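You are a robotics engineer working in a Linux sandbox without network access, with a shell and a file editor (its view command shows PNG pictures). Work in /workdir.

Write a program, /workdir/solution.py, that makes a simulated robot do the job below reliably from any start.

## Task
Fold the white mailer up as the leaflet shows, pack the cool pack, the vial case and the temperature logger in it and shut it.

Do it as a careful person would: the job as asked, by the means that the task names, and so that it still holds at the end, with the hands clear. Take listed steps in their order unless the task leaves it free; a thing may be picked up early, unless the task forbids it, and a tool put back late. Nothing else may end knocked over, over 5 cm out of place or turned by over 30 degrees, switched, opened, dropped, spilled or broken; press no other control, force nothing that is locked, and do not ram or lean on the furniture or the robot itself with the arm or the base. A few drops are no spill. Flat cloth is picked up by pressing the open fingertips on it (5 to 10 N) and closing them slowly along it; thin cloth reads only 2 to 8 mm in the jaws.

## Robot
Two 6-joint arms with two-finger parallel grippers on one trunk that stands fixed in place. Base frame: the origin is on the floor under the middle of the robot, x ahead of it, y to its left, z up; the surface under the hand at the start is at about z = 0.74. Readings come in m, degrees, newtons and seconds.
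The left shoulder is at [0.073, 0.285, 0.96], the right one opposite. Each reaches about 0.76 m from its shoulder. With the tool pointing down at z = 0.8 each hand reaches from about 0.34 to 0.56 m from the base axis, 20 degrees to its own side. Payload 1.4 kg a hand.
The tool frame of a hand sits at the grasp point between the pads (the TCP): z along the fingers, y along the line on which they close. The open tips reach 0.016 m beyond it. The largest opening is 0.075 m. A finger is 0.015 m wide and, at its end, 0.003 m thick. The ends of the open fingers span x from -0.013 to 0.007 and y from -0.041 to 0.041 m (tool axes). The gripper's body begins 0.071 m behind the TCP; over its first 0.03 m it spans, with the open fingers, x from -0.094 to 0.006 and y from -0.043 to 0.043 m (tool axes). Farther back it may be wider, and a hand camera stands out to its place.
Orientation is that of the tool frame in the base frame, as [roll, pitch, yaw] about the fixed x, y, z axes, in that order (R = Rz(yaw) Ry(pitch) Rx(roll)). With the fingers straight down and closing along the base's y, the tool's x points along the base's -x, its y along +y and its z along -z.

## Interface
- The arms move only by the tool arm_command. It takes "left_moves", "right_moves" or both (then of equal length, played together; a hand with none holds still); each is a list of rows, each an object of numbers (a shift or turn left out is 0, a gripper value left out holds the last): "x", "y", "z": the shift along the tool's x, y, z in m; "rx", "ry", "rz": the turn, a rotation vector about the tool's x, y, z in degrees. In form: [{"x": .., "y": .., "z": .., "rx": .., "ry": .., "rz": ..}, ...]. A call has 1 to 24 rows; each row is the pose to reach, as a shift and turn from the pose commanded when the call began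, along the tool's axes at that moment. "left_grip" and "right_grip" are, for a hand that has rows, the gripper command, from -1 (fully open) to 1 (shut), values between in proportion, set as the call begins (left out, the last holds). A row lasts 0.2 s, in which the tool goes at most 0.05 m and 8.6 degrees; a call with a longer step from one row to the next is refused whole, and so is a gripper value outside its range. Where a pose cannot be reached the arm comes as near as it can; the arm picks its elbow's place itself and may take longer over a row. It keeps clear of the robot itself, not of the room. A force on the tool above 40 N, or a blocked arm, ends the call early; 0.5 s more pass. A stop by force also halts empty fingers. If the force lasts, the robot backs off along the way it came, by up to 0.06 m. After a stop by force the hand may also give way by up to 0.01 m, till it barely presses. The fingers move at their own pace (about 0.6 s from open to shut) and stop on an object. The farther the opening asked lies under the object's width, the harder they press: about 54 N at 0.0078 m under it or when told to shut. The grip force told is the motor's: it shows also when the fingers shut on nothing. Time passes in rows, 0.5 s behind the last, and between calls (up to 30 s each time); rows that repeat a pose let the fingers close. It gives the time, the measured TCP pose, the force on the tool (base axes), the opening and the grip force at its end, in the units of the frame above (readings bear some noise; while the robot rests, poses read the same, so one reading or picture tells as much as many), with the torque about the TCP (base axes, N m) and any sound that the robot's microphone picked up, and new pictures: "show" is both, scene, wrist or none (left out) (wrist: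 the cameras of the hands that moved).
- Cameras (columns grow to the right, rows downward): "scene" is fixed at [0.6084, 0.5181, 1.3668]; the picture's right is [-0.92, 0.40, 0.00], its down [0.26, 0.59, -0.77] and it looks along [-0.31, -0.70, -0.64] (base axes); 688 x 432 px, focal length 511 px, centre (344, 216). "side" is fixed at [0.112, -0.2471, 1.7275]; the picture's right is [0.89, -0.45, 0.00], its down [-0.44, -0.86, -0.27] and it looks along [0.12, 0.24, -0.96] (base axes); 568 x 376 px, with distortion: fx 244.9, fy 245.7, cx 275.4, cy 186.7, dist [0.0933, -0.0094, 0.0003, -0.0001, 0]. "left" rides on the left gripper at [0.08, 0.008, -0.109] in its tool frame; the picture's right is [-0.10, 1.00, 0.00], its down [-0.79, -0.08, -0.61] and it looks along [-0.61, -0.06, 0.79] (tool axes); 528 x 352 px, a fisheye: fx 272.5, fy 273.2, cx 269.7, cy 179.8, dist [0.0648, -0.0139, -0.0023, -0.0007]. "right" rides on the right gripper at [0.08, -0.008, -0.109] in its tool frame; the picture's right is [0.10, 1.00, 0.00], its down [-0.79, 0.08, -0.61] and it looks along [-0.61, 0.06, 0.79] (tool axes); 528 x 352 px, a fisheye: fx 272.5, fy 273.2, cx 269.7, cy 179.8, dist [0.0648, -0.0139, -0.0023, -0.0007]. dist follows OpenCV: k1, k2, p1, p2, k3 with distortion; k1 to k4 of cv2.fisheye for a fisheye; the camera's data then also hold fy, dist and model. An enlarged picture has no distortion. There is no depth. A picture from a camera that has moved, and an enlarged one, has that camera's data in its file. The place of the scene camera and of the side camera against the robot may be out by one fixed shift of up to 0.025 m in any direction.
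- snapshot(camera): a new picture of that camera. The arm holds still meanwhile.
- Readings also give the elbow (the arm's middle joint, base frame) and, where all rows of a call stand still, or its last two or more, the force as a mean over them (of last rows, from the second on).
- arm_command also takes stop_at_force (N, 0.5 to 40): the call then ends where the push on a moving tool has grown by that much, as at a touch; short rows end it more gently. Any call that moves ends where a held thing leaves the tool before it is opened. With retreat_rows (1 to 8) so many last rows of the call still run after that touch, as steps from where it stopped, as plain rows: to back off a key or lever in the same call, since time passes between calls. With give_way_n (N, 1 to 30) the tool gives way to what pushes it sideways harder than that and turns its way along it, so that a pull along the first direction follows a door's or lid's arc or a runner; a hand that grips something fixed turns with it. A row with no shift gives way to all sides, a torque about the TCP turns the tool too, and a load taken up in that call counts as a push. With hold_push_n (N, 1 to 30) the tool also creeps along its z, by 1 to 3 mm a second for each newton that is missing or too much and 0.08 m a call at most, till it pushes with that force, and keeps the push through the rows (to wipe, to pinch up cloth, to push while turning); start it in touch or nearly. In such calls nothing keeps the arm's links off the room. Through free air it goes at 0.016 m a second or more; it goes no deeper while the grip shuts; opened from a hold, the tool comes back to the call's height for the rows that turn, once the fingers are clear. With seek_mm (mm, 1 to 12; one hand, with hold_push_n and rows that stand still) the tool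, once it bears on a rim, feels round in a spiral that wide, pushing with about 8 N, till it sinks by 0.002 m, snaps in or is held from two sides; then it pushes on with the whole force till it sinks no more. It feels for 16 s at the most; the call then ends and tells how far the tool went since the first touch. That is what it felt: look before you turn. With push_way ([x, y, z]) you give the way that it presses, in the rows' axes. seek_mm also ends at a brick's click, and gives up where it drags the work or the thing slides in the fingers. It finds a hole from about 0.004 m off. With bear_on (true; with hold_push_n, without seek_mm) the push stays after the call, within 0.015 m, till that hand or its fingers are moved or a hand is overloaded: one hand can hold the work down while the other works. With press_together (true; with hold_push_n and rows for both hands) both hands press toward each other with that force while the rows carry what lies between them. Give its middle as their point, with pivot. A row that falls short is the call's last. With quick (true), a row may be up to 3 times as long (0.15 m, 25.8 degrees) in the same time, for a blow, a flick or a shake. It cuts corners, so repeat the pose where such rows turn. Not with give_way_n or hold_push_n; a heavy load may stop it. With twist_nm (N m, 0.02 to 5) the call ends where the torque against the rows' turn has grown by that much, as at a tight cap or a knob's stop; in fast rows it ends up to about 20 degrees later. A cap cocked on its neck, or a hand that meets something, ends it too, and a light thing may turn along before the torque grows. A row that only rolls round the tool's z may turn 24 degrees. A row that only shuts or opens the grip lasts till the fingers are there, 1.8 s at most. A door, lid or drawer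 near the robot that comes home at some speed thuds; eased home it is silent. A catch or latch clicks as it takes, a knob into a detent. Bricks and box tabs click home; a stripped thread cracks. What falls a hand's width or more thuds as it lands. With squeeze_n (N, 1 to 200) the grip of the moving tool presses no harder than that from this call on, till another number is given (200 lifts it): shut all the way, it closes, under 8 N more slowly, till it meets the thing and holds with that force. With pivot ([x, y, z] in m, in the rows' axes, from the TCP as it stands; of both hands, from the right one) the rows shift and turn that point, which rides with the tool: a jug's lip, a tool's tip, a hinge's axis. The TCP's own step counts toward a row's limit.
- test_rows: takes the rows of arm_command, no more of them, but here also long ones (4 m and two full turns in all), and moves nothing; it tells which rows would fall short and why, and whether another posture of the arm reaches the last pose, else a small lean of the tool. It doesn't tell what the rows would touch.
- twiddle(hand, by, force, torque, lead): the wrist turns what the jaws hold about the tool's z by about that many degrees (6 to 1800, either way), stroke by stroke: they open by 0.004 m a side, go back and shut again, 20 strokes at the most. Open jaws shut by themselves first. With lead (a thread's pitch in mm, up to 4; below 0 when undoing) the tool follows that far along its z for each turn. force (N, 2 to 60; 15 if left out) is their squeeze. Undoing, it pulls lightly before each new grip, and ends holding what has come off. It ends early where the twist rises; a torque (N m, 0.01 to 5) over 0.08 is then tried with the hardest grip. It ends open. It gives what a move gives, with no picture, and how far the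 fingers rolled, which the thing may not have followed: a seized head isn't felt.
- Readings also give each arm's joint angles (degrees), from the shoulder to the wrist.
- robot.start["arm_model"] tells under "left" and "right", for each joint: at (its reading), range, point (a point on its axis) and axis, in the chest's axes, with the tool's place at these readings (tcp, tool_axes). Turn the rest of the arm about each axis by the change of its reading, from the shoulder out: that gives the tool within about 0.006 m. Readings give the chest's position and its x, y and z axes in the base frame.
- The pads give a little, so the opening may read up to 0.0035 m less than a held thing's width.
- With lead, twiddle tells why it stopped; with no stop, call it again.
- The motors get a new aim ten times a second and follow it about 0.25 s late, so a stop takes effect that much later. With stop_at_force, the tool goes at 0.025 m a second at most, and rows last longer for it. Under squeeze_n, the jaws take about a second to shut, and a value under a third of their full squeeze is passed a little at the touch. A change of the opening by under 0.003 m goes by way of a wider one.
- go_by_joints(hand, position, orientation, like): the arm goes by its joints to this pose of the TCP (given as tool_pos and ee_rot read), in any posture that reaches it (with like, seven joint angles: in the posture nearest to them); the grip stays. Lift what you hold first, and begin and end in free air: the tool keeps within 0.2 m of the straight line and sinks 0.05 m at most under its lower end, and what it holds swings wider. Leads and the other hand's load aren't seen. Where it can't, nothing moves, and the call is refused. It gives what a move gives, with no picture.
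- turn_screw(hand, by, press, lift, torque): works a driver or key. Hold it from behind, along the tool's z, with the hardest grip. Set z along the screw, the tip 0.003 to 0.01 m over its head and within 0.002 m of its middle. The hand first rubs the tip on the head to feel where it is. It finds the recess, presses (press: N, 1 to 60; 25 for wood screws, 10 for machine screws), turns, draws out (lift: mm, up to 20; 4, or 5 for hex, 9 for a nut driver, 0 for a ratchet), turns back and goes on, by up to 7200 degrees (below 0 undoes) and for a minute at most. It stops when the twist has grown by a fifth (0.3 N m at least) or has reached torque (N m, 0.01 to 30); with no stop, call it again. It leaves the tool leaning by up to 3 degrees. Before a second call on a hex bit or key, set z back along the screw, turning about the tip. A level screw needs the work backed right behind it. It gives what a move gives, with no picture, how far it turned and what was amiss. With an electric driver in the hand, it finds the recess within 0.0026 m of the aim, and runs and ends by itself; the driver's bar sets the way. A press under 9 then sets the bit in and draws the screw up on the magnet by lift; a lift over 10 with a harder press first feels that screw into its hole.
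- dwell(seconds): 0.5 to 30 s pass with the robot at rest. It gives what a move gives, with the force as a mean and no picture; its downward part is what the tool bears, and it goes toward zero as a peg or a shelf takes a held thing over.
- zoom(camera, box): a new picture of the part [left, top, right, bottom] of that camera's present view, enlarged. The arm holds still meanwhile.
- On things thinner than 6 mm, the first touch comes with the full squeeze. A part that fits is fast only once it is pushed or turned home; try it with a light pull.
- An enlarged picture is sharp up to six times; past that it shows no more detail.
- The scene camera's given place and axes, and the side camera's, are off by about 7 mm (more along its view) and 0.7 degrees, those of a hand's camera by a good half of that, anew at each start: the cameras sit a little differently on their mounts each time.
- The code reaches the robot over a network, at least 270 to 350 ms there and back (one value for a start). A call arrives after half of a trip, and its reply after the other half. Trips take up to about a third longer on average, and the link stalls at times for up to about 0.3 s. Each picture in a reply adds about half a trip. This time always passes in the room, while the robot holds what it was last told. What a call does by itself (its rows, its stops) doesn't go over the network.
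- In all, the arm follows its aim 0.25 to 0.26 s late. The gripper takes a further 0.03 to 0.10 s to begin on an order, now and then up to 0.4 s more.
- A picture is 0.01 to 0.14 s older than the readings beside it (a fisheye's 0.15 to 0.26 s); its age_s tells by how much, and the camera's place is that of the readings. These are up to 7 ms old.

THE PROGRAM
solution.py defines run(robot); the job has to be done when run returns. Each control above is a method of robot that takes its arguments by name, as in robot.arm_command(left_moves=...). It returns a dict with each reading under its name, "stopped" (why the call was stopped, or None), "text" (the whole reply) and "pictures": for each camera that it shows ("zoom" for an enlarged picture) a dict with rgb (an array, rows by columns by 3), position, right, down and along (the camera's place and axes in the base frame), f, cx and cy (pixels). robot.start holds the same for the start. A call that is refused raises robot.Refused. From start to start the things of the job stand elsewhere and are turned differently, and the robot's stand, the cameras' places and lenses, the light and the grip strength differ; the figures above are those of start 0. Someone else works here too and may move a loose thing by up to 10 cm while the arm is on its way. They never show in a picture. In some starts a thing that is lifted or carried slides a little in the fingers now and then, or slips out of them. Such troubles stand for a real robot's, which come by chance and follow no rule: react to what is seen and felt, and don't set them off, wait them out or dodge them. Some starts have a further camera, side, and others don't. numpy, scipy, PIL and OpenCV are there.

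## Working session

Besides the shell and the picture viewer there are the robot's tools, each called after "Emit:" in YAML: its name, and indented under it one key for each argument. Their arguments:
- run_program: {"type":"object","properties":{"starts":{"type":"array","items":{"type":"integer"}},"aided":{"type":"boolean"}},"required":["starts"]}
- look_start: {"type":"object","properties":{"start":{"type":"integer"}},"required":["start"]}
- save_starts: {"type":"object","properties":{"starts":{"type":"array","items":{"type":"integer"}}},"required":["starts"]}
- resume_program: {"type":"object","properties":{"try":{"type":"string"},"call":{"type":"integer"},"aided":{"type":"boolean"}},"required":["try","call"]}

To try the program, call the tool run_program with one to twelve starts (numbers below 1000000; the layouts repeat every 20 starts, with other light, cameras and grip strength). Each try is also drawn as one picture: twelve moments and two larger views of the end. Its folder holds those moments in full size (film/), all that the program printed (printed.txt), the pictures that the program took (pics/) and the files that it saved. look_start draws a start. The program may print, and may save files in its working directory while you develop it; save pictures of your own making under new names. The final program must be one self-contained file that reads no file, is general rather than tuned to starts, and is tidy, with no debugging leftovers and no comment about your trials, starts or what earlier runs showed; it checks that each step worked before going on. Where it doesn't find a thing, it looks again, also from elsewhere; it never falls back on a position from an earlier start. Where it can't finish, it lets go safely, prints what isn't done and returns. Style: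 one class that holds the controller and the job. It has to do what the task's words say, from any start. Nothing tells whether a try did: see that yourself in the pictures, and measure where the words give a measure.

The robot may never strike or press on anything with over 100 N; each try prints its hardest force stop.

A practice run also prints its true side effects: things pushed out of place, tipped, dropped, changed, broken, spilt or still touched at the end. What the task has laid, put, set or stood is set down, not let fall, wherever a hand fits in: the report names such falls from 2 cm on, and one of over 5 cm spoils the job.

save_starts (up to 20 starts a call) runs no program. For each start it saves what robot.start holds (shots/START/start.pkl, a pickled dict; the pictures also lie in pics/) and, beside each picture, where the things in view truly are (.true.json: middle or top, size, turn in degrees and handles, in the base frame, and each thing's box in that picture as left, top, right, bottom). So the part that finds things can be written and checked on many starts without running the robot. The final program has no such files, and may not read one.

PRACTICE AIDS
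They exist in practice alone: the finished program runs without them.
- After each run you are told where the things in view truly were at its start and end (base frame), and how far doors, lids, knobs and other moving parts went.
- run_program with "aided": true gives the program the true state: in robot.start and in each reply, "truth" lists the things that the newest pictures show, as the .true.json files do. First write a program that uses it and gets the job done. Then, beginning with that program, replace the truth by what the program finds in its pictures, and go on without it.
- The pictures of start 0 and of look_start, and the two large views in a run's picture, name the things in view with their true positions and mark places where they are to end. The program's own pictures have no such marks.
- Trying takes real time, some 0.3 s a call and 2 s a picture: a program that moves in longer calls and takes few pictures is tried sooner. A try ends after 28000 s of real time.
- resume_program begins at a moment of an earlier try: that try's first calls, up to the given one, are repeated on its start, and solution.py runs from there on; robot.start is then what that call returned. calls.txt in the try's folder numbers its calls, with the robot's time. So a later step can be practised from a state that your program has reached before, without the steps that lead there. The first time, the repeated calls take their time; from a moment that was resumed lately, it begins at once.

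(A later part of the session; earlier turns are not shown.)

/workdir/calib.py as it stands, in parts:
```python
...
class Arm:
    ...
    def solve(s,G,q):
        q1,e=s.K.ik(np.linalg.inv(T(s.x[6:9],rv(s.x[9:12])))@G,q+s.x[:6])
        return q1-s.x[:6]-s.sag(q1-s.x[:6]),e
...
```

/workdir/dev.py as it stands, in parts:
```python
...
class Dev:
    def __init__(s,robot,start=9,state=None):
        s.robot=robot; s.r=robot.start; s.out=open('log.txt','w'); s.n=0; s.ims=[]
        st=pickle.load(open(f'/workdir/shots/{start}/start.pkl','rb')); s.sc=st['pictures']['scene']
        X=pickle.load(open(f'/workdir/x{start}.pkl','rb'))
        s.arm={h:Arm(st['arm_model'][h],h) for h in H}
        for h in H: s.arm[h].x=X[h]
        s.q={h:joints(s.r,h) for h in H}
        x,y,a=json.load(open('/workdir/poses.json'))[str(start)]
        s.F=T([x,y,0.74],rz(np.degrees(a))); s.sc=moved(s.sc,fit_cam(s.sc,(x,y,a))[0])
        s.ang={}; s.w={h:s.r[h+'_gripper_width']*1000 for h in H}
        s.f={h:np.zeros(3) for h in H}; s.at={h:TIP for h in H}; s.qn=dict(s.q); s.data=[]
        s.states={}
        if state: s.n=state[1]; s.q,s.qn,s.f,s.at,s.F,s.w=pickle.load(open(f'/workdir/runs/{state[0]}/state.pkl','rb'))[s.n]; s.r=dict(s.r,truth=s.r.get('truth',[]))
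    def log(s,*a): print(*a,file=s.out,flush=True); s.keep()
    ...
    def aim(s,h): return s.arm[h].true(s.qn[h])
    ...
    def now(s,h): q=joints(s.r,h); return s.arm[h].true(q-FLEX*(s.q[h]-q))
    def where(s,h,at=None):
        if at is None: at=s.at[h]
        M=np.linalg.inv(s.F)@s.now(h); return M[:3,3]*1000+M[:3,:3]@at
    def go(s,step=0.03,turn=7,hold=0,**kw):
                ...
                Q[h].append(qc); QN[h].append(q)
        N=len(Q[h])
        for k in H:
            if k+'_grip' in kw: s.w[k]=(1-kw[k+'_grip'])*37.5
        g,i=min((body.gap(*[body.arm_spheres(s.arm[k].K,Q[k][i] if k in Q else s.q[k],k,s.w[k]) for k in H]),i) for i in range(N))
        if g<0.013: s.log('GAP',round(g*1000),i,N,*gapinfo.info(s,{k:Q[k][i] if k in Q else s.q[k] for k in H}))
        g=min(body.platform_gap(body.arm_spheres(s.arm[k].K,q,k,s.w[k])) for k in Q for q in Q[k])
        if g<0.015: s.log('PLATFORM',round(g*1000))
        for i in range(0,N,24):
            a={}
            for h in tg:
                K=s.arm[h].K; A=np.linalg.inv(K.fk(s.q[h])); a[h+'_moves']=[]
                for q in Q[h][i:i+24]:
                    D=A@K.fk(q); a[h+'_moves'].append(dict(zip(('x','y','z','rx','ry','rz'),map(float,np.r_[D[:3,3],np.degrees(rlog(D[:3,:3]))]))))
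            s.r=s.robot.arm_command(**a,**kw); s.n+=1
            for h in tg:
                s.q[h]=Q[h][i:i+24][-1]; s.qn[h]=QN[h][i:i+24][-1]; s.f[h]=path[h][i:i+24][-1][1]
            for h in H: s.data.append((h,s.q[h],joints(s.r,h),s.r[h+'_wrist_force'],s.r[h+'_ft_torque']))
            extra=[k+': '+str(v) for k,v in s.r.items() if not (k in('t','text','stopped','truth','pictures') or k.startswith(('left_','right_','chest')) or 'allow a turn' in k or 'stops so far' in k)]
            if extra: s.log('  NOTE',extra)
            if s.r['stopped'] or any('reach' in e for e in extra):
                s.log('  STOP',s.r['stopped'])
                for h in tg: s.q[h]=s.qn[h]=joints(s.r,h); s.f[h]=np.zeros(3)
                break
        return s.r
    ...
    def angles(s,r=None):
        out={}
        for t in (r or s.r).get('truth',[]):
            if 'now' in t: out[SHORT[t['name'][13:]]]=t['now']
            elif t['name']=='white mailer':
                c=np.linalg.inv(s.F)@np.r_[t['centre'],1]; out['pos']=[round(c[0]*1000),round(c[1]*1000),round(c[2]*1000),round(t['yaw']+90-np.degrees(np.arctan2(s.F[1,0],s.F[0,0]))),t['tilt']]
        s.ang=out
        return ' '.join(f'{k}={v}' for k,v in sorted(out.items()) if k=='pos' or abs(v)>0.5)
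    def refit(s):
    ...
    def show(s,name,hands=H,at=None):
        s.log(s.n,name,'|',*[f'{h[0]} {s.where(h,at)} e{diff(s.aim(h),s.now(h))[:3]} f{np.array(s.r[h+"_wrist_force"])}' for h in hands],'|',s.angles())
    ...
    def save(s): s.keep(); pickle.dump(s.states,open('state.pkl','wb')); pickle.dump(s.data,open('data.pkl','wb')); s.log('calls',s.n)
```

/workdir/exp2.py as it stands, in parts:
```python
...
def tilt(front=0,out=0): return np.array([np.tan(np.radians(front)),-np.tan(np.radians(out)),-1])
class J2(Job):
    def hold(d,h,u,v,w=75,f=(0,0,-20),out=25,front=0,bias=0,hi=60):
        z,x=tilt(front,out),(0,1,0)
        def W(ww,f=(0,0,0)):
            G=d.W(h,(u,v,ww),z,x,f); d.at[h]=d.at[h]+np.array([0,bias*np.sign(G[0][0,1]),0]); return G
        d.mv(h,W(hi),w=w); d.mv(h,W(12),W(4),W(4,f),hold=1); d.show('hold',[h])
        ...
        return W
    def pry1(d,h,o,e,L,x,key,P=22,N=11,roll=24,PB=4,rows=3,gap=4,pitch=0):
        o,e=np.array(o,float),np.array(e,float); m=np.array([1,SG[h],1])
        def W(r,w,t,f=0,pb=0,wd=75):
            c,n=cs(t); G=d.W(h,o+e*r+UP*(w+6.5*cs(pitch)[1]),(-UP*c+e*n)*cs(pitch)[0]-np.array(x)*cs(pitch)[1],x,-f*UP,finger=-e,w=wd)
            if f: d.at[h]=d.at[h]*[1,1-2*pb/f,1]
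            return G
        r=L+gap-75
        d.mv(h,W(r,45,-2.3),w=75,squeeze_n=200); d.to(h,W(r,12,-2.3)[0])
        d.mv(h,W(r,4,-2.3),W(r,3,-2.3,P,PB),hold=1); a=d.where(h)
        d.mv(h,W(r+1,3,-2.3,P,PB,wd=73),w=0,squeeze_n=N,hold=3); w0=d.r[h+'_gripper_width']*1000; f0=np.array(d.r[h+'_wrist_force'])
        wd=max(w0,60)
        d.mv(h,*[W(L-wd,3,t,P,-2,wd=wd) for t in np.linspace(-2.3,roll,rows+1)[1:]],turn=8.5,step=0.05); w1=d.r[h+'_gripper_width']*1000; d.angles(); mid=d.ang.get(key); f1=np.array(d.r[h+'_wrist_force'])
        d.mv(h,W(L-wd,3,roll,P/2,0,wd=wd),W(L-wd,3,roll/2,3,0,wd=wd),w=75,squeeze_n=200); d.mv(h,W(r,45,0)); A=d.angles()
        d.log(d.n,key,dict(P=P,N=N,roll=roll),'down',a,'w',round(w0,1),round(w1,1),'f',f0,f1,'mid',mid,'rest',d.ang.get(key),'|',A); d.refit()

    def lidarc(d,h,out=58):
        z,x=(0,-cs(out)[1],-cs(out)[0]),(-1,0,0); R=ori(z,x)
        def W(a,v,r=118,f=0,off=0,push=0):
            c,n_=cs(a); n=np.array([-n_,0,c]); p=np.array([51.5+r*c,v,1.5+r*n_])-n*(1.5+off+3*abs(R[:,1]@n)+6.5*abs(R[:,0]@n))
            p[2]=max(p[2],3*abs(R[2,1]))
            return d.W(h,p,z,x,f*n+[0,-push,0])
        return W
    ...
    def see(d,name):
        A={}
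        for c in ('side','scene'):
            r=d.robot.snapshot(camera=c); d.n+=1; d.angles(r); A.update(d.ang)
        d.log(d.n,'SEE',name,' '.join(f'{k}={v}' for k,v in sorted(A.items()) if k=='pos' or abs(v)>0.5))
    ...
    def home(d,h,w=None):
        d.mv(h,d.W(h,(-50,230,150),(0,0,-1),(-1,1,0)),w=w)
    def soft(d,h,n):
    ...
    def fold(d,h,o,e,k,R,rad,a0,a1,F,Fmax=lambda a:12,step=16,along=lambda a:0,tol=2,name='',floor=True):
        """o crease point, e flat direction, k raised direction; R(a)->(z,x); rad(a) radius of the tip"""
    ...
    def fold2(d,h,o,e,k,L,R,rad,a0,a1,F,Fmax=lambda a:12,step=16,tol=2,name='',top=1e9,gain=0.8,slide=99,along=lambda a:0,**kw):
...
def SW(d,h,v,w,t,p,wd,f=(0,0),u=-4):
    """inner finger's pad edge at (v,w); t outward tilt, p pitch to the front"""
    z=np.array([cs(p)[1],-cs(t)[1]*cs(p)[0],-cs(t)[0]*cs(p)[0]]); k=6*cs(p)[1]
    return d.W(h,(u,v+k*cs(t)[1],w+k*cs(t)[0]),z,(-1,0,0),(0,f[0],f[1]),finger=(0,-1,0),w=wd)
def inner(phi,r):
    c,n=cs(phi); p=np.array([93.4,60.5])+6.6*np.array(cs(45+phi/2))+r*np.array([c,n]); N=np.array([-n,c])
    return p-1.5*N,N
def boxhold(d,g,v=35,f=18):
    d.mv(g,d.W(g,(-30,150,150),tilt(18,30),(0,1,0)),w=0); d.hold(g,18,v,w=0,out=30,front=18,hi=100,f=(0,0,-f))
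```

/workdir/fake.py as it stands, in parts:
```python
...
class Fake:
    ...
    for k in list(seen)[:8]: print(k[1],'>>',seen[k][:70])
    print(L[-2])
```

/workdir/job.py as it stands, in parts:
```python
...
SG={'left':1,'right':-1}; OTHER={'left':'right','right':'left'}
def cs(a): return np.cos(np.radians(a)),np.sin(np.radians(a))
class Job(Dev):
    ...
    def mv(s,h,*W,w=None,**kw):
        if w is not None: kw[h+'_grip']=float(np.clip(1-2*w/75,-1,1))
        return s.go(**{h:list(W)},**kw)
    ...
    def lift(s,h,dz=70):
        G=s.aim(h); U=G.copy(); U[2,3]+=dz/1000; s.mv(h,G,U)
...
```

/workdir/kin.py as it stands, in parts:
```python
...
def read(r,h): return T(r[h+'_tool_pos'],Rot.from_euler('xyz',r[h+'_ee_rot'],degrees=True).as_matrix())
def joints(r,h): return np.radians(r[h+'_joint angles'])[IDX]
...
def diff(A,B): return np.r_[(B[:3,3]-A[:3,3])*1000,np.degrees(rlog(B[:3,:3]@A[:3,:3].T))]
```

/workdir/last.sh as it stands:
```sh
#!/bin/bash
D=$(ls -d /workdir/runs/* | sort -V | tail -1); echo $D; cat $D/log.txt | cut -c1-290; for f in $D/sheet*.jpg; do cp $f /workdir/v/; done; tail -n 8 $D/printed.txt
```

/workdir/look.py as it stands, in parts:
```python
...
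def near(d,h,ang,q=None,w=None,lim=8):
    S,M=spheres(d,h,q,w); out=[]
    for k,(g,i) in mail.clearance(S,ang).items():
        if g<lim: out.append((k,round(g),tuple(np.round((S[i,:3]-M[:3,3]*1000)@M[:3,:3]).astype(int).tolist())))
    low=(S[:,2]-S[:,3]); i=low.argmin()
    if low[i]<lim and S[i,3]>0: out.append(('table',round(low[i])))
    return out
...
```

Emit:
resume_program:
  try: "runs/032_start9"
  call: 176
  aided: true

```text
start 9: the program ran to its end; ended at 375 s after 28 calls; force stops 0; side effects: none; picture: runs/034_start9/film.png
truly, at the start (base frame, m): white mailer middle [0.355, 0.002, 0.741], turned -94.0 degrees; cool pack middle [0.512, 0.362, 0.748], turned 169.0 degrees; white mailer inside top [0.359, 0.002, 0.743], turned -94.0 degrees; vial case middle [0.294, -0.297, 0.749], turned 171.0 degrees; temperature logger middle [0.497, -0.34, 0.748], turned 153.0 degrees; white mailer left front ear middle [0.284, 0.12, 0.741], turned to -0.0 degrees (shut 90.0, open 0.0); white mailer left outer wall middle [0.364, 0.125, 0.741], turned to -0.0 degrees (shut 90.0, open 0.0); white mailer left wall top middle [0.367, 0.157, 0.741], turned to -0.0 degrees (shut 90.0, open 0.0); white mailer left inner wall middle [0.369, 0.189, 0.741], turned to -0.0 degrees (shut 90.0, open 0.0); white mailer front wall middle [0.275, 0.008, 0.741], turned to 0.0 degrees (shut 90.0, open 0.0); white mailer right wall top middle [0.344, -0.153, 0.741], turned to -0.0 degrees (shut 90.0, open 0.0); white mailer right inner wall middle [0.342, -0.185, 0.741], turned to -0.0 degrees (shut 90.0, open 0.0); white mailer right outer wall middle [0.346, -0.121, 0.741], turned to -0.0 degrees (shut 90.0, open 0.0); white mailer right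 front ear middle [0.268, -0.104, 0.741], turned to -0.0 degrees (shut 90.0, open 0.0); white mailer left back ear middle [0.443, 0.108, 0.741], turned to 0.0 degrees (shut 90.0, open 0.0); white mailer right back ear middle [0.427, -0.116, 0.741], turned to 0.0 degrees (shut 90.0, open 0.0)
truly, at the end (base frame, m): white mailer middle [0.401, 0.0, 0.741], turned -91.0 degrees; cool pack middle [0.512, 0.362, 0.748], turned 169.0 degrees; white mailer inside top [0.405, 0.0, 0.743], turned -91.0 degrees; vial case middle [0.294, -0.297, 0.749], turned 171.0 degrees; temperature logger middle [0.497, -0.34, 0.748], turned 153.0 degrees; white mailer right wall top middle [0.398, -0.131, 0.791], turned to 19.4 degrees (shut 90.0, open 0.0); white mailer right inner wall middle [0.398, -0.11, 0.812], turned to 71.4 degrees (shut 90.0, open 0.0); white mailer left inner wall middle [0.405, 0.186, 0.75], turned to 15.2 degrees (shut 90.0, open 0.0); white mailer left wall top middle [0.404, 0.156, 0.742], turned to 0.8 degrees (shut 90.0, open 0.0); white mailer left front ear middle [0.37, 0.095, 0.772], turned to 79.2 degrees (shut 90.0, open 0.0); white mailer right outer wall middle [0.398, -0.112, 0.765], turned to 51.4 degrees (shut 90.0, open 0.0); white mailer right lid wing middle [0.479, -0.105, 0.847], turned to 12.7 degrees (shut 90.0, open 0.0); white mailer right front ear middle [0.367, -0.09, 0.772], turned to 88.7 degrees (shut 90.0, open 0.0); white mailer left lid wing middle [0.49, 0.101, 0.845], turned to -7.2 degrees (shut 90.0, open 0.0); white mailer left outer wall middle [0.403, 0.123, 0.742], turned to 0.4 degrees (shut 90.0, open 0.0); white mailer left back ear middle [0.441, 0.094, 0.775], turned to 77.6 degrees (shut 90.0, open 0.0)
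truly, parts that move: white mailer left front ear turns from 90 (shut) to 0 (open) degrees: -0 at the start, -0 to 79.3 on the way, 79.2 at the end; white mailer left outer wall turns from 90 (shut) to 0 (open) degrees: -0 at the start, -0 to 0.5 on the way, 0.4 at the end; white mailer left wall top turns from 90 (shut) to 0 (open) degrees: -0 at the start, -0 to 0.8 on the way, 0.8 at the end; white mailer left inner wall turns from 90 (shut) to 0 (open) degrees: -0 at the start, -0 to 15.3 on the way, 15.2 at the end; white mailer front wall turns from 90 (shut) to 0 (open) degrees: 0 at the start, 0 to 84.2 on the way, 84 at the end; white mailer right wall top turns from 90 (shut) to 0 (open) degrees: -0 at the start, -0 to 39.9 on the way, 19.4 at the end; white mailer right inner wall turns from 90 (shut) to 0 (open) degrees: -0 at the start, -0 to 124.2 on the way, 71.4 at the end; white mailer right outer wall turns from 90 (shut) to 0 (open) degrees: -0 at the start, -0 to 90.4 on the way, 51.4 at the end
```

```bash
cd /workdir; ./last.sh | sed -E 's/ L[a-z]+=[-0-9.]+//g' | grep -v ' PIC ' | cut -c1-200
```

```text
/workdir/runs/034_start9
179 hold | l [19.4 36.9  7. ] e[1.4 1.8 3.1] f[ 0.  -0.8 18.2] | B=72.2 F=84.2 Rbe=78.2 Rfe=88.7 lid=-1.5 pos=[0, 0, 1, 0, 0]
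181 under | r [  -3.8 -209.4    3.5] e[ 0.3 -0.4 -0.1] f[ 2.5 -1.4 -1.9] | B=72.2 F=84.2 Ri=15.0 Rt=1.2 lid=-1.5 pos=[0, 0, 1, 0, 0]
     w 0.1 []
182 40 | r [  -2.6 -173.7   67.2] e[ 1.4 -2.1 -0.2] f[ 2.2 -2.7 -0.5] | B=72.2 F=84.2 Rbe=78.2 Rfe=88.7 Ri=31.6 Ro=23.8 Rt=10.5 pos=[0, 0, 1, 0, 0]
     w 0.1 []
183 55 | r [  -2.6 -152.5   85.1] e[ 1.7 -1.1  1.1] f[ 1.9 -2.5 -0.5] | B=72.2 F=84.2 Rbe=78.2 Rfe=88.7 Ri=32.2 Ro=40.0 Rt=11.0 pos=[0, 0, 1, 0, 0]
     w 63.7 []
184 90 | r [ -2.7 -95.5 103.6] e[ 1.5 -0.1  1.6] f[-0.7 -1.2 -1.6] | B=72.2 F=84.2 Rbe=84.5 Rfe=88.7 Ri=28.3 Ro=77.0 Rt=8.8 Rw=12.8 pos=[0, 0, 1, 0, 0]
     w 63.8 []
185 130 | r [ -4.8 -71.6  99.3] e[-0.5 -0.3  1.6] f[-1.3 -2.4  1.7] | B=72.2 F=84.2 Rbe=90.1 Rfe=90.0 Ri=28.9 Ro=90.4 Rt=9.3 Rw=12.8 pos=[0, 0, 1, 0, 0]
     w 63.8 []
186 155 | r [ -4.8 -58.4  86.6] e[-0.5 -0.6  0.9] f[-0.3 -2.3  2.2] | B=72.2 F=84.2 Rbe=90.5 Rfe=90.1 Ri=44.7 Ro=90.4 Rt=19.5 Rw=12.8 pos=[0, 0, 1, 0, 0]
     w 63.8 []
187 175 | r [ -5.1 -54.8  70.3] e[-1.4 -2.8 -1.7] f[-1.6 -1.7  1.7] | B=72.2 F=84.2 Rbe=90.7 Rfe=90.3 Ri=68.6 Ro=90.4 Rt=21.3 Rw=12.8 pos=[0, 0, 1, 0, 0]
     w 60.7 []
189 195 | r [ -7.2 -47.9  59.6] e[-2.7  2.7  1.4] f[-0.2 -1.8  1.1] | B=72.2 F=84.1 Rbe=90.4 Rfe=90.1 Ri=84.2 Ro=90.4 Rt=19.3 Rw=12.7 pos=[0, 0, 1, 0, 0]
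     w 57.1 []
190 215 | r [ -7.2 -54.4  45.5] e[-2.9  0.6  0.9] f[-1.8 -1.1  1.6] | B=72.2 F=84.0 Rbe=90.3 Rfe=90.0 Ri=107.7 Ro=90.4 Rt=18.2 Rw=12.7 pos=[0, 0, 1, 0, 0]
     w 44.1 []
192 235 | r [ -7.2 -62.7  34.9] e[-3.   0.9  1.5] f[-2.1 -1.7  2.5] | B=72.2 F=84.0 Rbe=89.4 Rfe=89.8 Ri=124.0 Ro=89.8 Rt=16.9 pos=[0, 0, 1, 0, 0]
     w 35.9 []
193 252 | r [ -7.6 -71.4  29.7] e[-3.3  1.9  2.9] f[-2.8 -4.2  0.5] | B=72.3 F=84.0 Rbe=89.8 Rfe=89.8 Ri=124.2 Ro=90.3 Rt=30.6 pos=[0, 1, 1, 0, 0]
     w 23.8 []
194 266 | r [ -7.2 -78.   28.1] e[-3.   4.2  4.3] f[-2.8 -2.8  3. ] | B=72.5 F=84.0 Rbe=89.8 Rfe=89.9 Ri=123.7 Ro=90.4 Rt=38.4 pos=[0, 1, 1, 0, 0]
     w 19.0 []
195 pinch | r [ -7.3 -79.3  28.1] e[-3.   5.7  5.2] f[-2.2 -4.1  3.2] | B=72.8 F=84.0 Rbe=89.8 Rfe=89.8 Ri=123.3 Ro=90.3 Rt=39.3 pos=[0, 1, 1, 0, 0]
     w 19.0 []
197 open | r [ -2.3 -76.8  27.9] e[1.9 7.9 4.8] f[-1.1  0.3  2. ] | B=73.1 F=84.0 Rbe=89.4 Rfe=89.5 Ri=119.8 Ro=89.8 Rt=29.9 Rw=12.7 pos=[0, 1, 1, 0, 0]
     w 33.9 []
204 SEE end Rfe=88.7 Ri=71.4 Ro=51.4 Rt=19.4 Rw=12.7 pos=[0, 0, 1, 0, 0]
calls 204
```

View /workdir/v/sheet0.jpg

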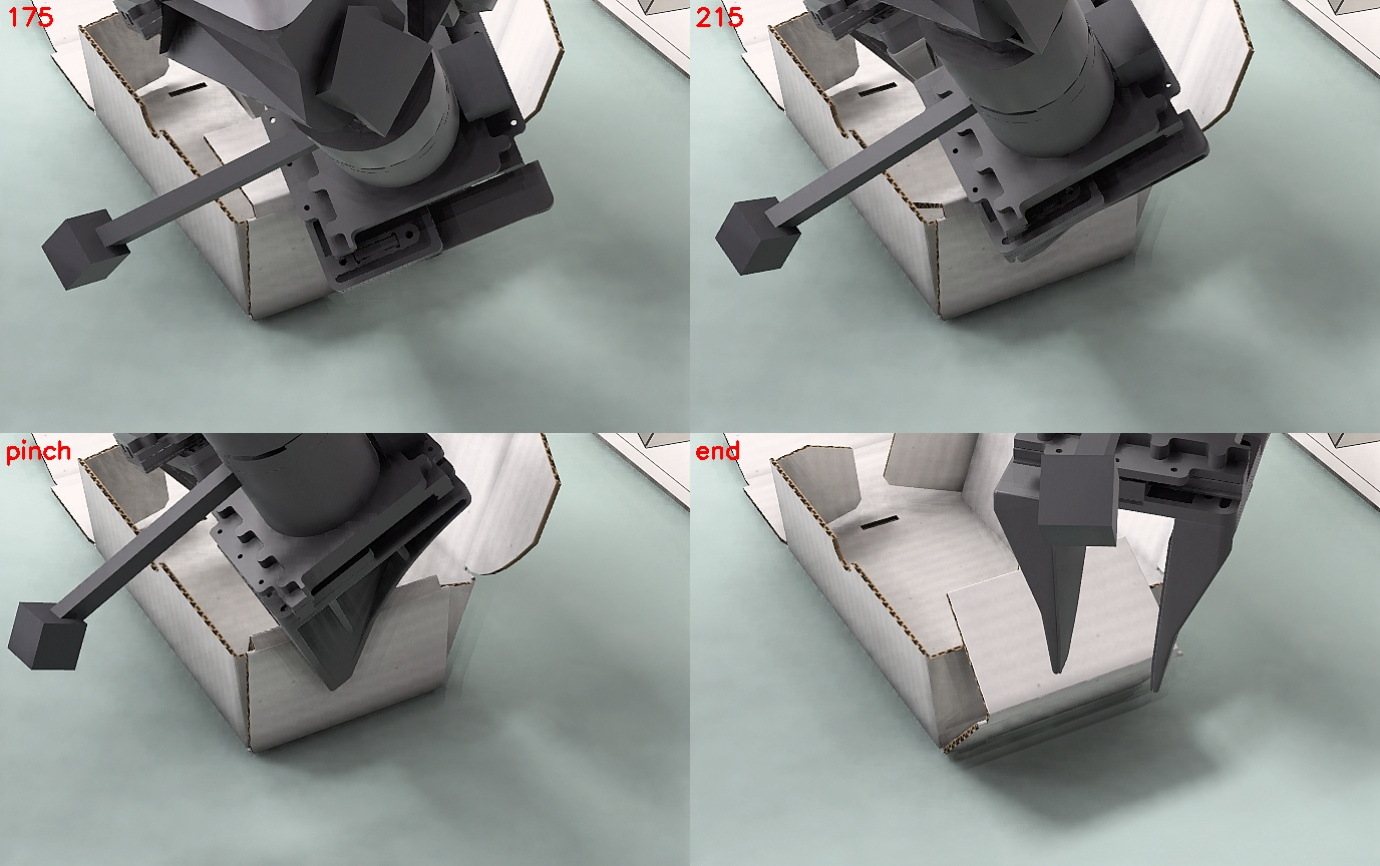

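```bash
cd /workdir
python3 - <<'E'
s=open('dev.py').read()
s=s.replace("        for i in range(0,N,24):\n","""        if getattr(s,'model',None) and hasattr(s.robot,'K'):
            import look
            for k in QN:
                worst={}
                for q in QN[k]:
                    for n in look.near(s,k,s.model,q,lim=s.lim):
                        if n[0] in s.watch and n[1]<worst.get(n[0],(0,99))[1]: worst[n[0]]=n
                if worst: s.log('NEAR',s.n+1,k[0],*worst.values())
        for i in range(0,N,24):
""")
s=s.replace("        s.states={}\n","        s.states={}; s.lim=6; s.watch=('F','B','lid','tuck','Lw','Rw','table')\n")
open('dev.py','w').write(s)
s=open('fake.py').read()
s=s.replace("    print(L[-2])","    for l in L:\n        if l.startswith('NEAR'): print(l[:170])\n    print(L[-2])")
open('fake.py','w').write(s)
E
cat >> exp2.py <<'E'
I=np.interp
def ears(d,h):
    g=OTHER[h]; S=h[0].upper(); boxhold(d,g,v=45)
    W,go=d.fold2(h,(51.5,90,22),(0,1,0),(-1,0,0),48,lambda a:(tilt(I(a,[0,40,90],[-8,8,30]),I(a,[20,90],[54,34])),(0,1,0)),lambda a:I(a,[0,60],[40,37]),-14,166,1.2,Fmax=lambda a:4,name=S+'be',top=48,step=30,tol=3)
    d.mv(h,d.W(h,(60,220,100),tilt(0,54),(0,1,0)),d.W(h,(85,180,35),tilt(-8,54),(0,1,0)),W(-25,0,gap=8),w=0)
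    go()
    d.mv(h,*[W(a,0) for a in (140,115,90,70)]); d.lift(h,55)
    W,go=d.fold2(h,(-51.5,90,17),(0,1,0),(1,0,0),48,lambda a:(tilt(I(a,[40,120],[18,0]),I(a,[0,60],[32,42])),(0,1,0)),lambda a:38,-35,164,1.2,Fmax=lambda a:4,name=S+'fe',top=48,step=30,tol=3)
    d.mv(h,d.W(h,(-95,125,85),tilt(18,32),(0,1,0)),W(-45,0,gap=5))
    go()
    d.mv(h,*[W(a,0) for a in (140,115,90,70)]); d.lift(h,65); d.home(h); d.show('done',[]); d.lift(g,110); d.home(g); d.refit()
E
sed -i 's/d.W(h,(-50,230,150),(0,0,-1),(-1,1,0))/d.W(h,(-70,250,150),(0,0,-1),(-1,1,0))/' exp2.py
cat > solution.py <<'E'
import sys; sys.path.insert(0,'/workdir')
from exp2 import *
def run(robot):
    d=J2(robot,state=('031_start9',104)); d.model=dict(F=87,B=87,Rw=11)
    ears(d,'right'); ears(d,'left')
    d.refit(); d.see('end')
    d.save()
E
python3 fake.py
```

```text
NEAR 109 r ('Rw', -1, (-92, 24, -53))
NEAR 110 r ('Rw', -1, (-66, -24, -53))
NEAR 123 r ('F', 1, (-4, 19, -41))
NEAR 133 l ('Lw', 2, (-60, -18, -38))
NEAR 134 l ('Lw', -1, (-78, 22, -47))
NEAR 147 l ('F', 1, (-4, -19, -41))
calls 154
```

```bash
cd /workdir; cat > q3.py <<'E'
import os
from fake import *; from exp2 import *; import look
os.chdir('/tmp/fk')
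r=Fake(); d=J2(r,state=('031_start9',104)); r.q=dict(d.q); h='right'; d.w[h]=0
A=dict(F=87,B=87,Rw=5,Rfe=-30,Ri=15)
for a,fr,out in ((-14,-4,50),(30,-4,50),(55,5,48),(75,20,45),(95,32,38),(125,32,32),(160,30,30)):
    row=[]
    for az in (180,160,140,120,100,80):
        W,_=d.fold2(h,(51.5,90,18),(0,1,0),(-1,0,0),48,lambda a:(tilt(fr,out),(*cs(az),0)),lambda a:37,0,1,1,top=48)
        G=W(a,0)[0]; q,e=d.arm[h].solve(G,d.qn[h]); N=[n for n in look.near(d,h,A,q,lim=30) if n[0] in ('F','B','lid','tuck','Rw','Rfe','table')]
        n=min(N,key=lambda n:n[1]) if N else ('-',30); row.append(f'{az}:{n[0]}{n[1]}')
    print(a,fr,out,*row)
E
python3 q3.py
```

```text
-14 -4 50 180:-30 160:-30 140:-30 120:Rw26 100:Rw4 80:Rw0
30 -4 50 180:-30 160:-30 140:Rw22 120:Rw9 100:Rw0 80:Rw-1
55 5 48 180:Rw22 160:Rw13 140:Rw5 120:Rw-8 100:Rw-7 80:Rw13
75 20 45 180:Rw14 160:Rw-2 140:Rw-6 120:Rw-5 100:Rw15 80:F29
95 32 38 180:Rw-2 160:Rw-1 140:Rw-1 120:Rw20 100:Rfe19 80:F6
125 32 32 180:Rw-4 160:Rw-5 140:Rw-1 120:F13 100:Rfe7 80:Rfe6
160 30 30 180:Rw-14 160:Rw-12 140:Rw-14 120:lid3 100:F11 80:F10
```

```bash
cd /workdir
cat >> exp2.py <<'E'
def side(d,h,r0=18,pics=False):
    g=OTHER[h]; S=h[0].upper()
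    def sh(n):
        d.angles(); d.log(d.n,n,d.where(h),diff(d.aim(h),d.now(h))[:3],np.array(d.r[h+'_wrist_force']),'w',round(d.r[h+'_gripper_width']*1000,1),*[f'{k}={d.ang.get(k)}' for k in ('F','B',S+'o',S+'t',S+'i','pos')],*[f'{k}:{v}' for k,v in d.r.items() if 'sound' in k or 'hear' in k])
    pic=lambda n: d.pic(n,(0,90*SG[h],40),100)
    boxhold(d,g)
    d.mv(h,SW(d,h,250,80,58,12,0),SW(d,h,235,6,58,12,0),w=0); d.mv(h,SW(d,h,208,3,58,12,0),step=0.012)
    P=lambda a,R,t,p,wd=0,f=1: SW(d,h,93.4+R*cs(a)[0],1.5+R*cs(a)[1],t,p,wd,(-f*cs(a)[1],f*cs(a)[0]))
    d.mv(h,P(12,108,58,12),P(30,102,52,18),P(40,100,46,22),step=0.02)
    d.mv(h,P(55,96,44,25,64),w=64,hold=2)
    d.mv(h,P(70,90,42,28,64),P(88,82,42,28,64,2),step=0.02); sh('90')
    for phi,r,t,wd,f in ((125,r0,42,64,4),(150,r0,42,64,4.5),(172,r0+2,40,64,4.5),(180,38,38,61,2.5),(195,40,32,54,2.5),(215,40,24,44,2.5),(235,40,15,33,2),(252,40,7,22,1),(266,40,0,12,0)):
        p,N=inner(phi,r); p=p-N*3*max(0,cs(phi+t-90)[0])
        d.mv(h,SW(d,h,*p,t,28,wd,f*N-[3*(phi>175),0]),w=wd,step=0.012,hold=1,squeeze_n=25); sh(str(phi))
    d.mv(h,SW(d,h,85.3,20,0,28,9.6,(-3,0)),w=0,hold=5); sh('pinch')
    if d.r[h+'_gripper_width']>0.011: d.mv(h,SW(d,h,85.3,20,0,28,9.6,(-3,-6)),w=0,hold=5,squeeze_n=200); sh('hard')
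    d.mv(h,SW(d,h,85.3,20,0,28,9.6,(0,0)),w=max(25,d.r[h+'_gripper_width']*1000+15),hold=2,squeeze_n=200); sh('open'); d.lift(h,70); d.home(h); d.lift(g,100); d.home(g); d.refit()
E
cat > solution.py <<'E'
import sys; sys.path.insert(0,'/workdir')
from exp2 import *
def run(robot):
    d=J2(robot,state=('032_start9',176))
    side(d,'right'); side(d,'left'); d.pic('end',(0,0,40),120); d.see('end')
    d.save()
E
python3 fake.py
```

```text
calls 227
```

Emit:
resume_program:
  try: "runs/032_start9"
  call: 176
  aided: true

```text
start 9: the program ran to its end; ended at 424 s after 50 calls; force stops 0; side effects: none; picture: runs/035_start9/film.png
truly, at the start (base frame, m): white mailer middle [0.355, 0.002, 0.741], turned -94.0 degrees; cool pack middle [0.512, 0.362, 0.748], turned 169.0 degrees; white mailer inside top [0.359, 0.002, 0.743], turned -94.0 degrees; vial case middle [0.294, -0.297, 0.749], turned 171.0 degrees; temperature logger middle [0.497, -0.34, 0.748], turned 153.0 degrees; white mailer left front ear middle [0.284, 0.12, 0.741], turned to -0.0 degrees (shut 90.0, open 0.0); white mailer left outer wall middle [0.364, 0.125, 0.741], turned to -0.0 degrees (shut 90.0, open 0.0); white mailer left wall top middle [0.367, 0.157, 0.741], turned to -0.0 degrees (shut 90.0, open 0.0); white mailer left inner wall middle [0.369, 0.189, 0.741], turned to -0.0 degrees (shut 90.0, open 0.0); white mailer front wall middle [0.275, 0.008, 0.741], turned to 0.0 degrees (shut 90.0, open 0.0); white mailer right wall top middle [0.344, -0.153, 0.741], turned to -0.0 degrees (shut 90.0, open 0.0); white mailer right inner wall middle [0.342, -0.185, 0.741], turned to -0.0 degrees (shut 90.0, open 0.0); white mailer right outer wall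 middle [0.346, -0.121, 0.741], turned to -0.0 degrees (shut 90.0, open 0.0); white mailer right front ear middle [0.268, -0.104, 0.741], turned to -0.0 degrees (shut 90.0, open 0.0); white mailer left back ear middle [0.443, 0.108, 0.741], turned to 0.0 degrees (shut 90.0, open 0.0); white mailer right back ear middle [0.427, -0.116, 0.741], turned to 0.0 degrees (shut 90.0, open 0.0)
truly, at the end (base frame, m): white mailer middle [0.411, 0.008, 0.741], turned -90.0 degrees; cool pack middle [0.512, 0.362, 0.748], turned 169.0 degrees; white mailer inside top [0.415, 0.008, 0.743], turned -90.0 degrees; vial case middle [0.294, -0.297, 0.749], turned 171.0 degrees; temperature logger middle [0.497, -0.34, 0.748], turned 153.0 degrees; white mailer right wall top middle [0.41, -0.13, 0.785], turned to 24.9 degrees (shut 90.0, open 0.0); white mailer right inner wall middle [0.41, -0.11, 0.806], turned to 71.9 degrees (shut 90.0, open 0.0); white mailer left inner wall middle [0.411, 0.194, 0.749], turned to 15.2 degrees (shut 90.0, open 0.0); white mailer left lid wing middle [0.496, 0.111, 0.845], turned to -7.2 degrees (shut 90.0, open 0.0); white mailer left wall top middle [0.411, 0.163, 0.742], turned to 0.7 degrees (shut 90.0, open 0.0); white mailer right outer wall middle [0.41, -0.108, 0.762], turned to 42.8 degrees (shut 90.0, open 0.0); white mailer left front ear middle [0.379, 0.102, 0.772], turned to 79.1 degrees (shut 90.0, open 0.0); white mailer right front ear middle [0.378, -0.083, 0.772], turned to 88.6 degrees (shut 90.0, open 0.0); white mailer left outer wall middle [0.411, 0.131, 0.742], turned to 0.0 degrees (shut 90.0, open 0.0); white mailer left back ear middle [0.449, 0.102, 0.775], turned to 77.4 degrees (shut 90.0, open 0.0); white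 mailer right lid wing middle [0.489, -0.096, 0.847], turned to 12.7 degrees (shut 90.0, open 0.0)
truly, parts that move: white mailer left front ear turns from 90 (shut) to 0 (open) degrees: -0 at the start, -0 to 79.3 on the way, 79.1 at the end; white mailer left outer wall turns from 90 (shut) to 0 (open) degrees: -0 at the start, -0 to 0.5 on the way, 0 at the end; white mailer left wall top turns from 90 (shut) to 0 (open) degrees: -0 at the start, -0 to 0.8 on the way, 0.7 at the end; white mailer left inner wall turns from 90 (shut) to 0 (open) degrees: -0 at the start, -0 to 15.3 on the way, 15.2 at the end; white mailer front wall turns from 90 (shut) to 0 (open) degrees: 0 at the start, 0 to 84.2 on the way, 84.1 at the end; white mailer right wall top turns from 90 (shut) to 0 (open) degrees: -0 at the start, -0 to 54.1 on the way, 24.9 at the end; white mailer right inner wall turns from 90 (shut) to 0 (open) degrees: -0 at the start, -0 to 123.9 on the way, 71.9 at the end; white mailer right outer wall turns from 90 (shut) to 0 (open) degrees: -0 at the start, -0 to 90.7 on the way, 42.8 at the end
```

```bash
cd /workdir; ./last.sh | cut -c1-200
```

```text
/workdir/runs/035_start9
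179 hold | l [19.6 36.9  7.3] e[1.6 1.7 3.4] f[-0.6 -0.1 19.4] | B=72.2 F=84.2 Lbe=77.6 Lfe=79.3 Li=15.3 Lt=0.8 Lw=-7.2 Rbe=78.2 Rfe=88.7 lid=-1.5 pos=[0, 0, 1, 0, 0]
184 90 [ -3.3 -94.4  93.6] [1.5 3.8 7.2] [-1.3 -2.5  1. ] w 63.8 F=84.2 B=72.2 Ro=81.5 Rt=7.7 Ri=26.0 pos=[0, 0, 1, 0, 0]
185 125 [ -6.7 -80.6  88.3] [-1.9  4.2  2.9] [ 0.5 -1.8  1.9] w 63.8 F=84.2 B=72.2 Ro=90.4 Rt=9.2 Ri=28.1 pos=[0, 0, 1, 0, 0]
186 150 [ -6.4 -73.4  81.9] [-1.6  3.7  2.9] [-1.5 -1.9  5.3] w 63.8 F=84.2 B=72.2 Ro=90.5 Rt=17.5 Ri=40.7 pos=[0, 0, 1, 0, 0]
187 172 [ -5.7 -69.7  74. ] [-1.3  1.6  1.7] [ 0.2 -0.2  3.9] w 63.8 F=84.2 B=72.2 Ro=90.2 Rt=25.9 Ri=55.3 pos=[0, 0, 1, 0, 0]
188 180 [-10.2 -47.8  70.5] [-5.3  4.7  1.1] [-1.7 -2.8  2.6] w 61.2 F=84.1 B=72.2 Ro=90.6 Rt=28.9 Ri=60.4 pos=[0, 0, 1, 0, 0]
189 195 [ -8.2 -48.9  58.1] [-3.8  1.7 -0.1] [ 3.  -0.8 -0.4] w 56.9 F=84.1 B=72.2 Ro=90.7 Rt=28.9 Ri=77.0 pos=[0, 0, 1, 0, 0]
190 215 [ -8.3 -55.3  45.2] [-4.1 -0.2  0.8] [ 0.6 -0.5  2.2] w 43.9 F=84.0 B=72.2 Ro=89.6 Rt=26.6 Ri=99.6 pos=[0, 0, 1, 0, 0]
191 235 [ -7.5 -63.5  35.3] [-3.3  0.2  2. ] [-3.3 -3.5  3.2] w 31.5 F=84.0 B=72.2 Ro=89.7 Rt=25.7 Ri=119.4 pos=[0, 0, 1, 0, 0]
192 252 [ -7.7 -71.   30.8] [-3.5  2.1  3.9] [-2.3 -2.2  0.3] w 23.9 F=84.0 B=72.3 Ro=90.1 Rt=31.3 Ri=123.3 pos=[0, 0, 1, 0, 0]
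193 266 [ -8.4 -78.5  27.9] [-3.9  3.6  4.1] [-3.3 -4.8  1.7] w 18.8 F=84.0 B=72.5 Ro=90.4 Rt=38.4 Ri=123.8 pos=[0, 0, 1, 0, 0]
194 pinch [ -8.3 -80.2  27.8] [-3.8  4.8  5.1] [-2.3 -2.5  3.2] w 18.5 F=84.0 B=72.9 Ro=90.3 Rt=39.7 Ri=123.3 pos=[0, 0, 1, 0, 0]
195 hard [ -7.6 -84.1  26.8] [-3.3  1.1  4.1] [-0.8 -2.3  6. ] w 8.9 F=84.1 B=73.3 Ro=90.5 Rt=54.1 Ri=123.9 pos=[0, 1, 1, 0, 0]
196 open [ -5.9 -78.1  27.5] [-1.5  6.7  4.6] [-1.8  0.2  2.5] w 25.0 F=84.1 B=73.5 Ro=89.9 Rt=35.8 Ri=119.6 pos=[0, 0, 1, 0, 0]
  NOTE ['stopped in row 4 (right hand): the held thing left the tool; the commanded pose is now the measured one']
  STOP stopped in row 4 (right hand): the held thing left the tool; the commanded pose is now the measured one
203 hold | r [ 15.3 -35.6   1.2] e[-2.6 -0.6 -2.8] f[-2.  -2.  24.8] | B=73.8 F=84.1 Lbe=77.5 Lfe=79.1 Rbe=77.1 Rfe=88.7 Ri=72.8 Ro=42.8 Rt=25.5 Rw=12.7 lid=-1.2 pos=[3, 2, 1, 1, 0]
208 90 [ 31.8  61.3 175.7] [ 43.2 -41.   80.8] [ 1.1  0.1 -0.2] w 63.9 F=84.1 B=73.8 Lo=None Lt=None Li=None pos=[3, 2, 1, 1, 0]
209 125 [ 27.   47.  166.4] [ 37.8 -41.3  73. ] [-0.7  0.7 -0.7] w 63.9 F=84.1 B=73.8 Lo=None Lt=None Li=None pos=[3, 2, 1, 1, 0]
210 150 [ 27.   43.2 149.1] [ 36.7 -36.9  62.9] [ 0.9 -0.4  0.1] w 63.9 F=84.1 B=73.8 Lo=None Lt=None Li=None pos=[3, 2, 1, 1, 0]
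211 172 [ 31.1  40.4 136.5] [ 39.6 -33.4  57.5] [-0.3  0.2  1.1] w 63.9 F=84.1 B=73.8 Lo=None Lt=None Li=None pos=[3, 2, 1, 1, 0]
212 180 [ 28.4  13.4 149.5] [ 37.8 -41.7  72.3] [-0.9  1.5 -0.2] w 61.1 F=84.1 B=73.8 Lo=None Lt=None Li=None pos=[3, 2, 1, 1, 0]
213 195 [ 33.8  10.3 141.1] [ 41.3 -41.9  74.7] [-0.3  0.9 -2.2] w 54.4 F=84.1 B=73.8 Lo=None Lt=None Li=None pos=[3, 2, 1, 1, 0]
214 215 [ 40.9  13.8 128. ] [ 46.1 -41.5  75.8] [ 1.6 -0.9 -1.2] w 43.9 F=84.1 B=73.8 Lo=None Lt=None Li=None pos=[3, 2, 1, 1, 0]
215 235 [ 47.5  16.8 121.9] [ 50.6 -45.7  81.1] [ 0.5 -0.1 -0.5] w 33.4 F=84.1 B=73.8 Lo=None Lt=None Li=None pos=[3, 2, 1, 1, 0]
216 252 [ 53.7  18.  124.4] [ 55.  -53.1  90.7] [ 0.9  0.5 -0.1] w 22.2 F=84.1 B=73.8 Lo=None Lt=None Li=None pos=[3, 2, 1, 1, 0]
217 266 [ 58.1  18.2 127.9] [ 58.3 -61.   98.1] [-1.4  2.1 -0.6] w 12.3 F=84.1 B=73.8 Lo=None Lt=None Li=None pos=[3, 2, 1, 1, 0]
218 pinch [ 60.1  19.7 127. ] [ 60.  -62.3  98.5] [ 1.  -0.8  0.1] w 0.0 F=84.1 B=73.8 Lo=None Lt=None Li=None pos=[3, 2, 1, 1, 0]
219 open [ 59.1  36.7 116. ] [ 59.1 -46.2  88.2] [ 1.  -0.4  0.6] w 25.0 F=84.1 B=73.8 Lo=None Lt=None Li=None pos=[3, 2, 1, 1, 0]
224 PIC end Lbe=77.4 Lfe=79.1 Li=15.2 Lt=0.7 Lw=-7.2 Rfe=88.6 Ri=71.9 Ro=42.8 Rt=24.9 Rw=12.7 pos=[0, 0, 1, 0, 0]
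226 SEE end Lbe=77.4 Lfe=79.1 Li=15.2 Lt=0.7 Lw=-7.2 Rfe=88.6 Ri=71.9 Ro=42.8 Rt=24.9 Rw=12.7 pos=[0, 0, 1, 0, 0]
calls 226
```

```bash
cd /workdir
python3 - <<'E'
s=open('dev.py').read()
s=s.replace("                for h in tg: s.q[h]=s.qn[h]=joints(s.r,h); s.f[h]=np.zeros(3)\n","                for h in (H if s.r['stopped'] else tg): s.q[h]=s.qn[h]=joints(s.r,h); s.f[h]=np.zeros(3)\n")
open('dev.py','w').write(s)
s=open('exp2.py').read()
a=s.index("def ears(d,h):"); b=s.index("def side(d,h")
s=s[:a]+'''def ears(d,h):
    g=OTHER[h]; S=h[0].upper(); boxhold(d,g,v=45)
    W,go=d.fold2(h,(51.5,90,18),(0,1,0),(-1,0,0),48,lambda a:(tilt(I(a,[30,100],[-4,18]),54),(-1,0.1,0)),lambda a:37,-25,102,1.2,Fmax=lambda a:4,name=S+'be',top=48,step=35,tol=5)
    d.mv(h,d.W(h,(60,230,100),tilt(0,54),(-1,0.1,0)),d.W(h,(95,170,30),tilt(-4,54),(-1,0.1,0)),W(-45,0,gap=8),w=0)
    go()
    d.mv(h,*[W(a,0) for a in (80,55,30)],d.W(h,(25,175,45),tilt(10,50),(-1,0.1,0)))
    W,go=d.fold2(h,(51.5,90,22),(0,1,0),(-1,0,0),48,lambda a:(tilt(I(a,[30,90],[22,30]),I(a,[40,110],[45,32])),(0,1,0)),lambda a:37,40,168,1.0,Fmax=lambda a:4,name=S+'be',top=48,step=35,tol=3)
    d.mv(h,d.W(h,(15,200,60),tilt(22,45),(0,1,0)),d.W(h,(45,155,28),tilt(22,45),(0,1,0)),W(15,0,gap=3))
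    go()
    d.mv(h,*[W(a,0) for a in (140,115,90,70)]); d.lift(h,55)
    W,go=d.fold2(h,(-51.5,90,16),(0,1,0),(1,0,0),48,lambda a:(tilt(I(a,[40,120],[18,0]),I(a,[0,60],[32,40])),(0,1,0)),lambda a:38,-40,164,1.2,Fmax=lambda a:4,name=S+'fe',top=48,step=35,tol=3)
    d.mv(h,d.W(h,(-100,125,85),tilt(18,32),(0,1,0)),W(-55,0,gap=5))
    go()
    d.mv(h,*[W(a,0) for a in (140,115,90,70)]); d.lift(h,65); d.home(h); d.show('done',[]); d.lift(g,110); d.home(g); d.refit()
def front(d,top=155):
    d.pry1('right',(-51.5,30,0),(-1,0,0),59,(0,1,0),'F',roll=22)
    z=tilt(33,18)
    d.mv('right',d.W('right',(-125,28,45),z,(0,1,0)),w=0)
    d.hold('left',27,45,w=28,out=42,f=(-2,0,-26),bias=-10)
    d.mv('right',d.W('right',(-120,28,4),z,(0,1,0)),hold=1)
    d.mv('right',d.W('right',(-108,28,4),z,(0,1,0),(2,0,-0.5)),step=0.01,hold=1)
    W,go=d.fold2('right',(-51.5,28,1.5),(-1,0,0),(0,0,1),59,lambda a:(z,(0,1,0)),lambda a:I(a,[45,80],[57,47]),8,top,4.5,Fmax=lambda a:I(a,[130,140],[8,26]),along=lambda a:I(a,[20,50],[1.5,0]),name='F',slide=4,step=20); go()
    d.mv('right',*[W(a,0) for a in (145,130,110,90,70)],d.W('right',(-100,80,110),z,(0,1,0))); d.show('off',[]); d.home('right')
    d.lift('left'); d.home('left'); d.refit()
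def back(d,top=160):
    d.hold('left',-5,148,w=75,out=44)
    W=d.lidarc('right')
    d.mv('right',d.W('right',(100,260,110),tilt(0,58),(-1,0,0)),W(28,180,r=105),w=0); d.mv('right',W(28,60,r=105))
    W=d.fold('right',(51.5,55,1.5),(1,0,0),(0,0,1),lambda a:(tilt(0,I(a,[105,135],[58,20])),(-1,0,0)),lambda a:I(a,[45,90,105,130],[105,80,66,45]),32,top,2,Fmax=lambda a:I(a,[130,140],[7,26]),name='B',tol=1.5,step=20)
    d.mv('right',*[W(a,0) for a in (145,130,110,90,70)]); d.mv('right',d.lidarc('right')(70,190,r=90),d.W('right',(20,260,130),tilt(0,45),(-1,0,0))); d.show('off',[]); d.home('right')
    d.mv('left',d.aim('left'),d.W('left',(-5,190,70),tilt(0,44),(0,1,0))); d.home('left'); d.refit()
'''+s[b:]
s=s.replace("rows=3,gap=4,pitch=0):","rows=3,gap=4,pitch=0,wo=75):")
open('exp2.py','w').write(s)
E
grep -n "r=L+gap-75" exp2.py; cat > solution.py <<'E'
import sys; sys.path.insert(0,'/workdir')
from exp2 import *
def run(robot):
    d=J2(robot)
    d.go(left=d.W('left',(0,250,150),(0,0,-1),(-1,1,0)),right=d.W('right',(0,250,150),(0,0,-1),(-1,0,0)),left_grip=1,right_grip=1)
    d.see('a')
    d.pry1('right',(-25,152.4,0),(0,1,0),64,(-1,0,0),'Ri',N=10,P=22,roll=40,rows=4); d.home('right')
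    d.pry1('left',(-25,159,0),(0,1,0),57.5,(-1,0,0),'Li',N=10,P=22,roll=38,rows=4); d.home('left')
    d.save()
E
python3 fake.py; grep -E "Ri|Li" /tmp/fk/log.txt | cut -c1-150
```

```text
36:        r=L+gap-75
calls 19
10 Ri {'P': 22, 'N': 10, 'roll': 40} down [ -34.2 -186.8  -28.5] w 75.2 75.2 f [-0.3 -0.3 -0.1] [-0.3 -0.3 -0.1] mid None rest None | 
18 Li {'P': 22, 'N': 10, 'roll': 38} down [-36.2 181.3 -33.9] w 75.2 75.2 f [-0.1  0.  -0.2] [-0.1  0.  -0.2] mid None rest None | 
```

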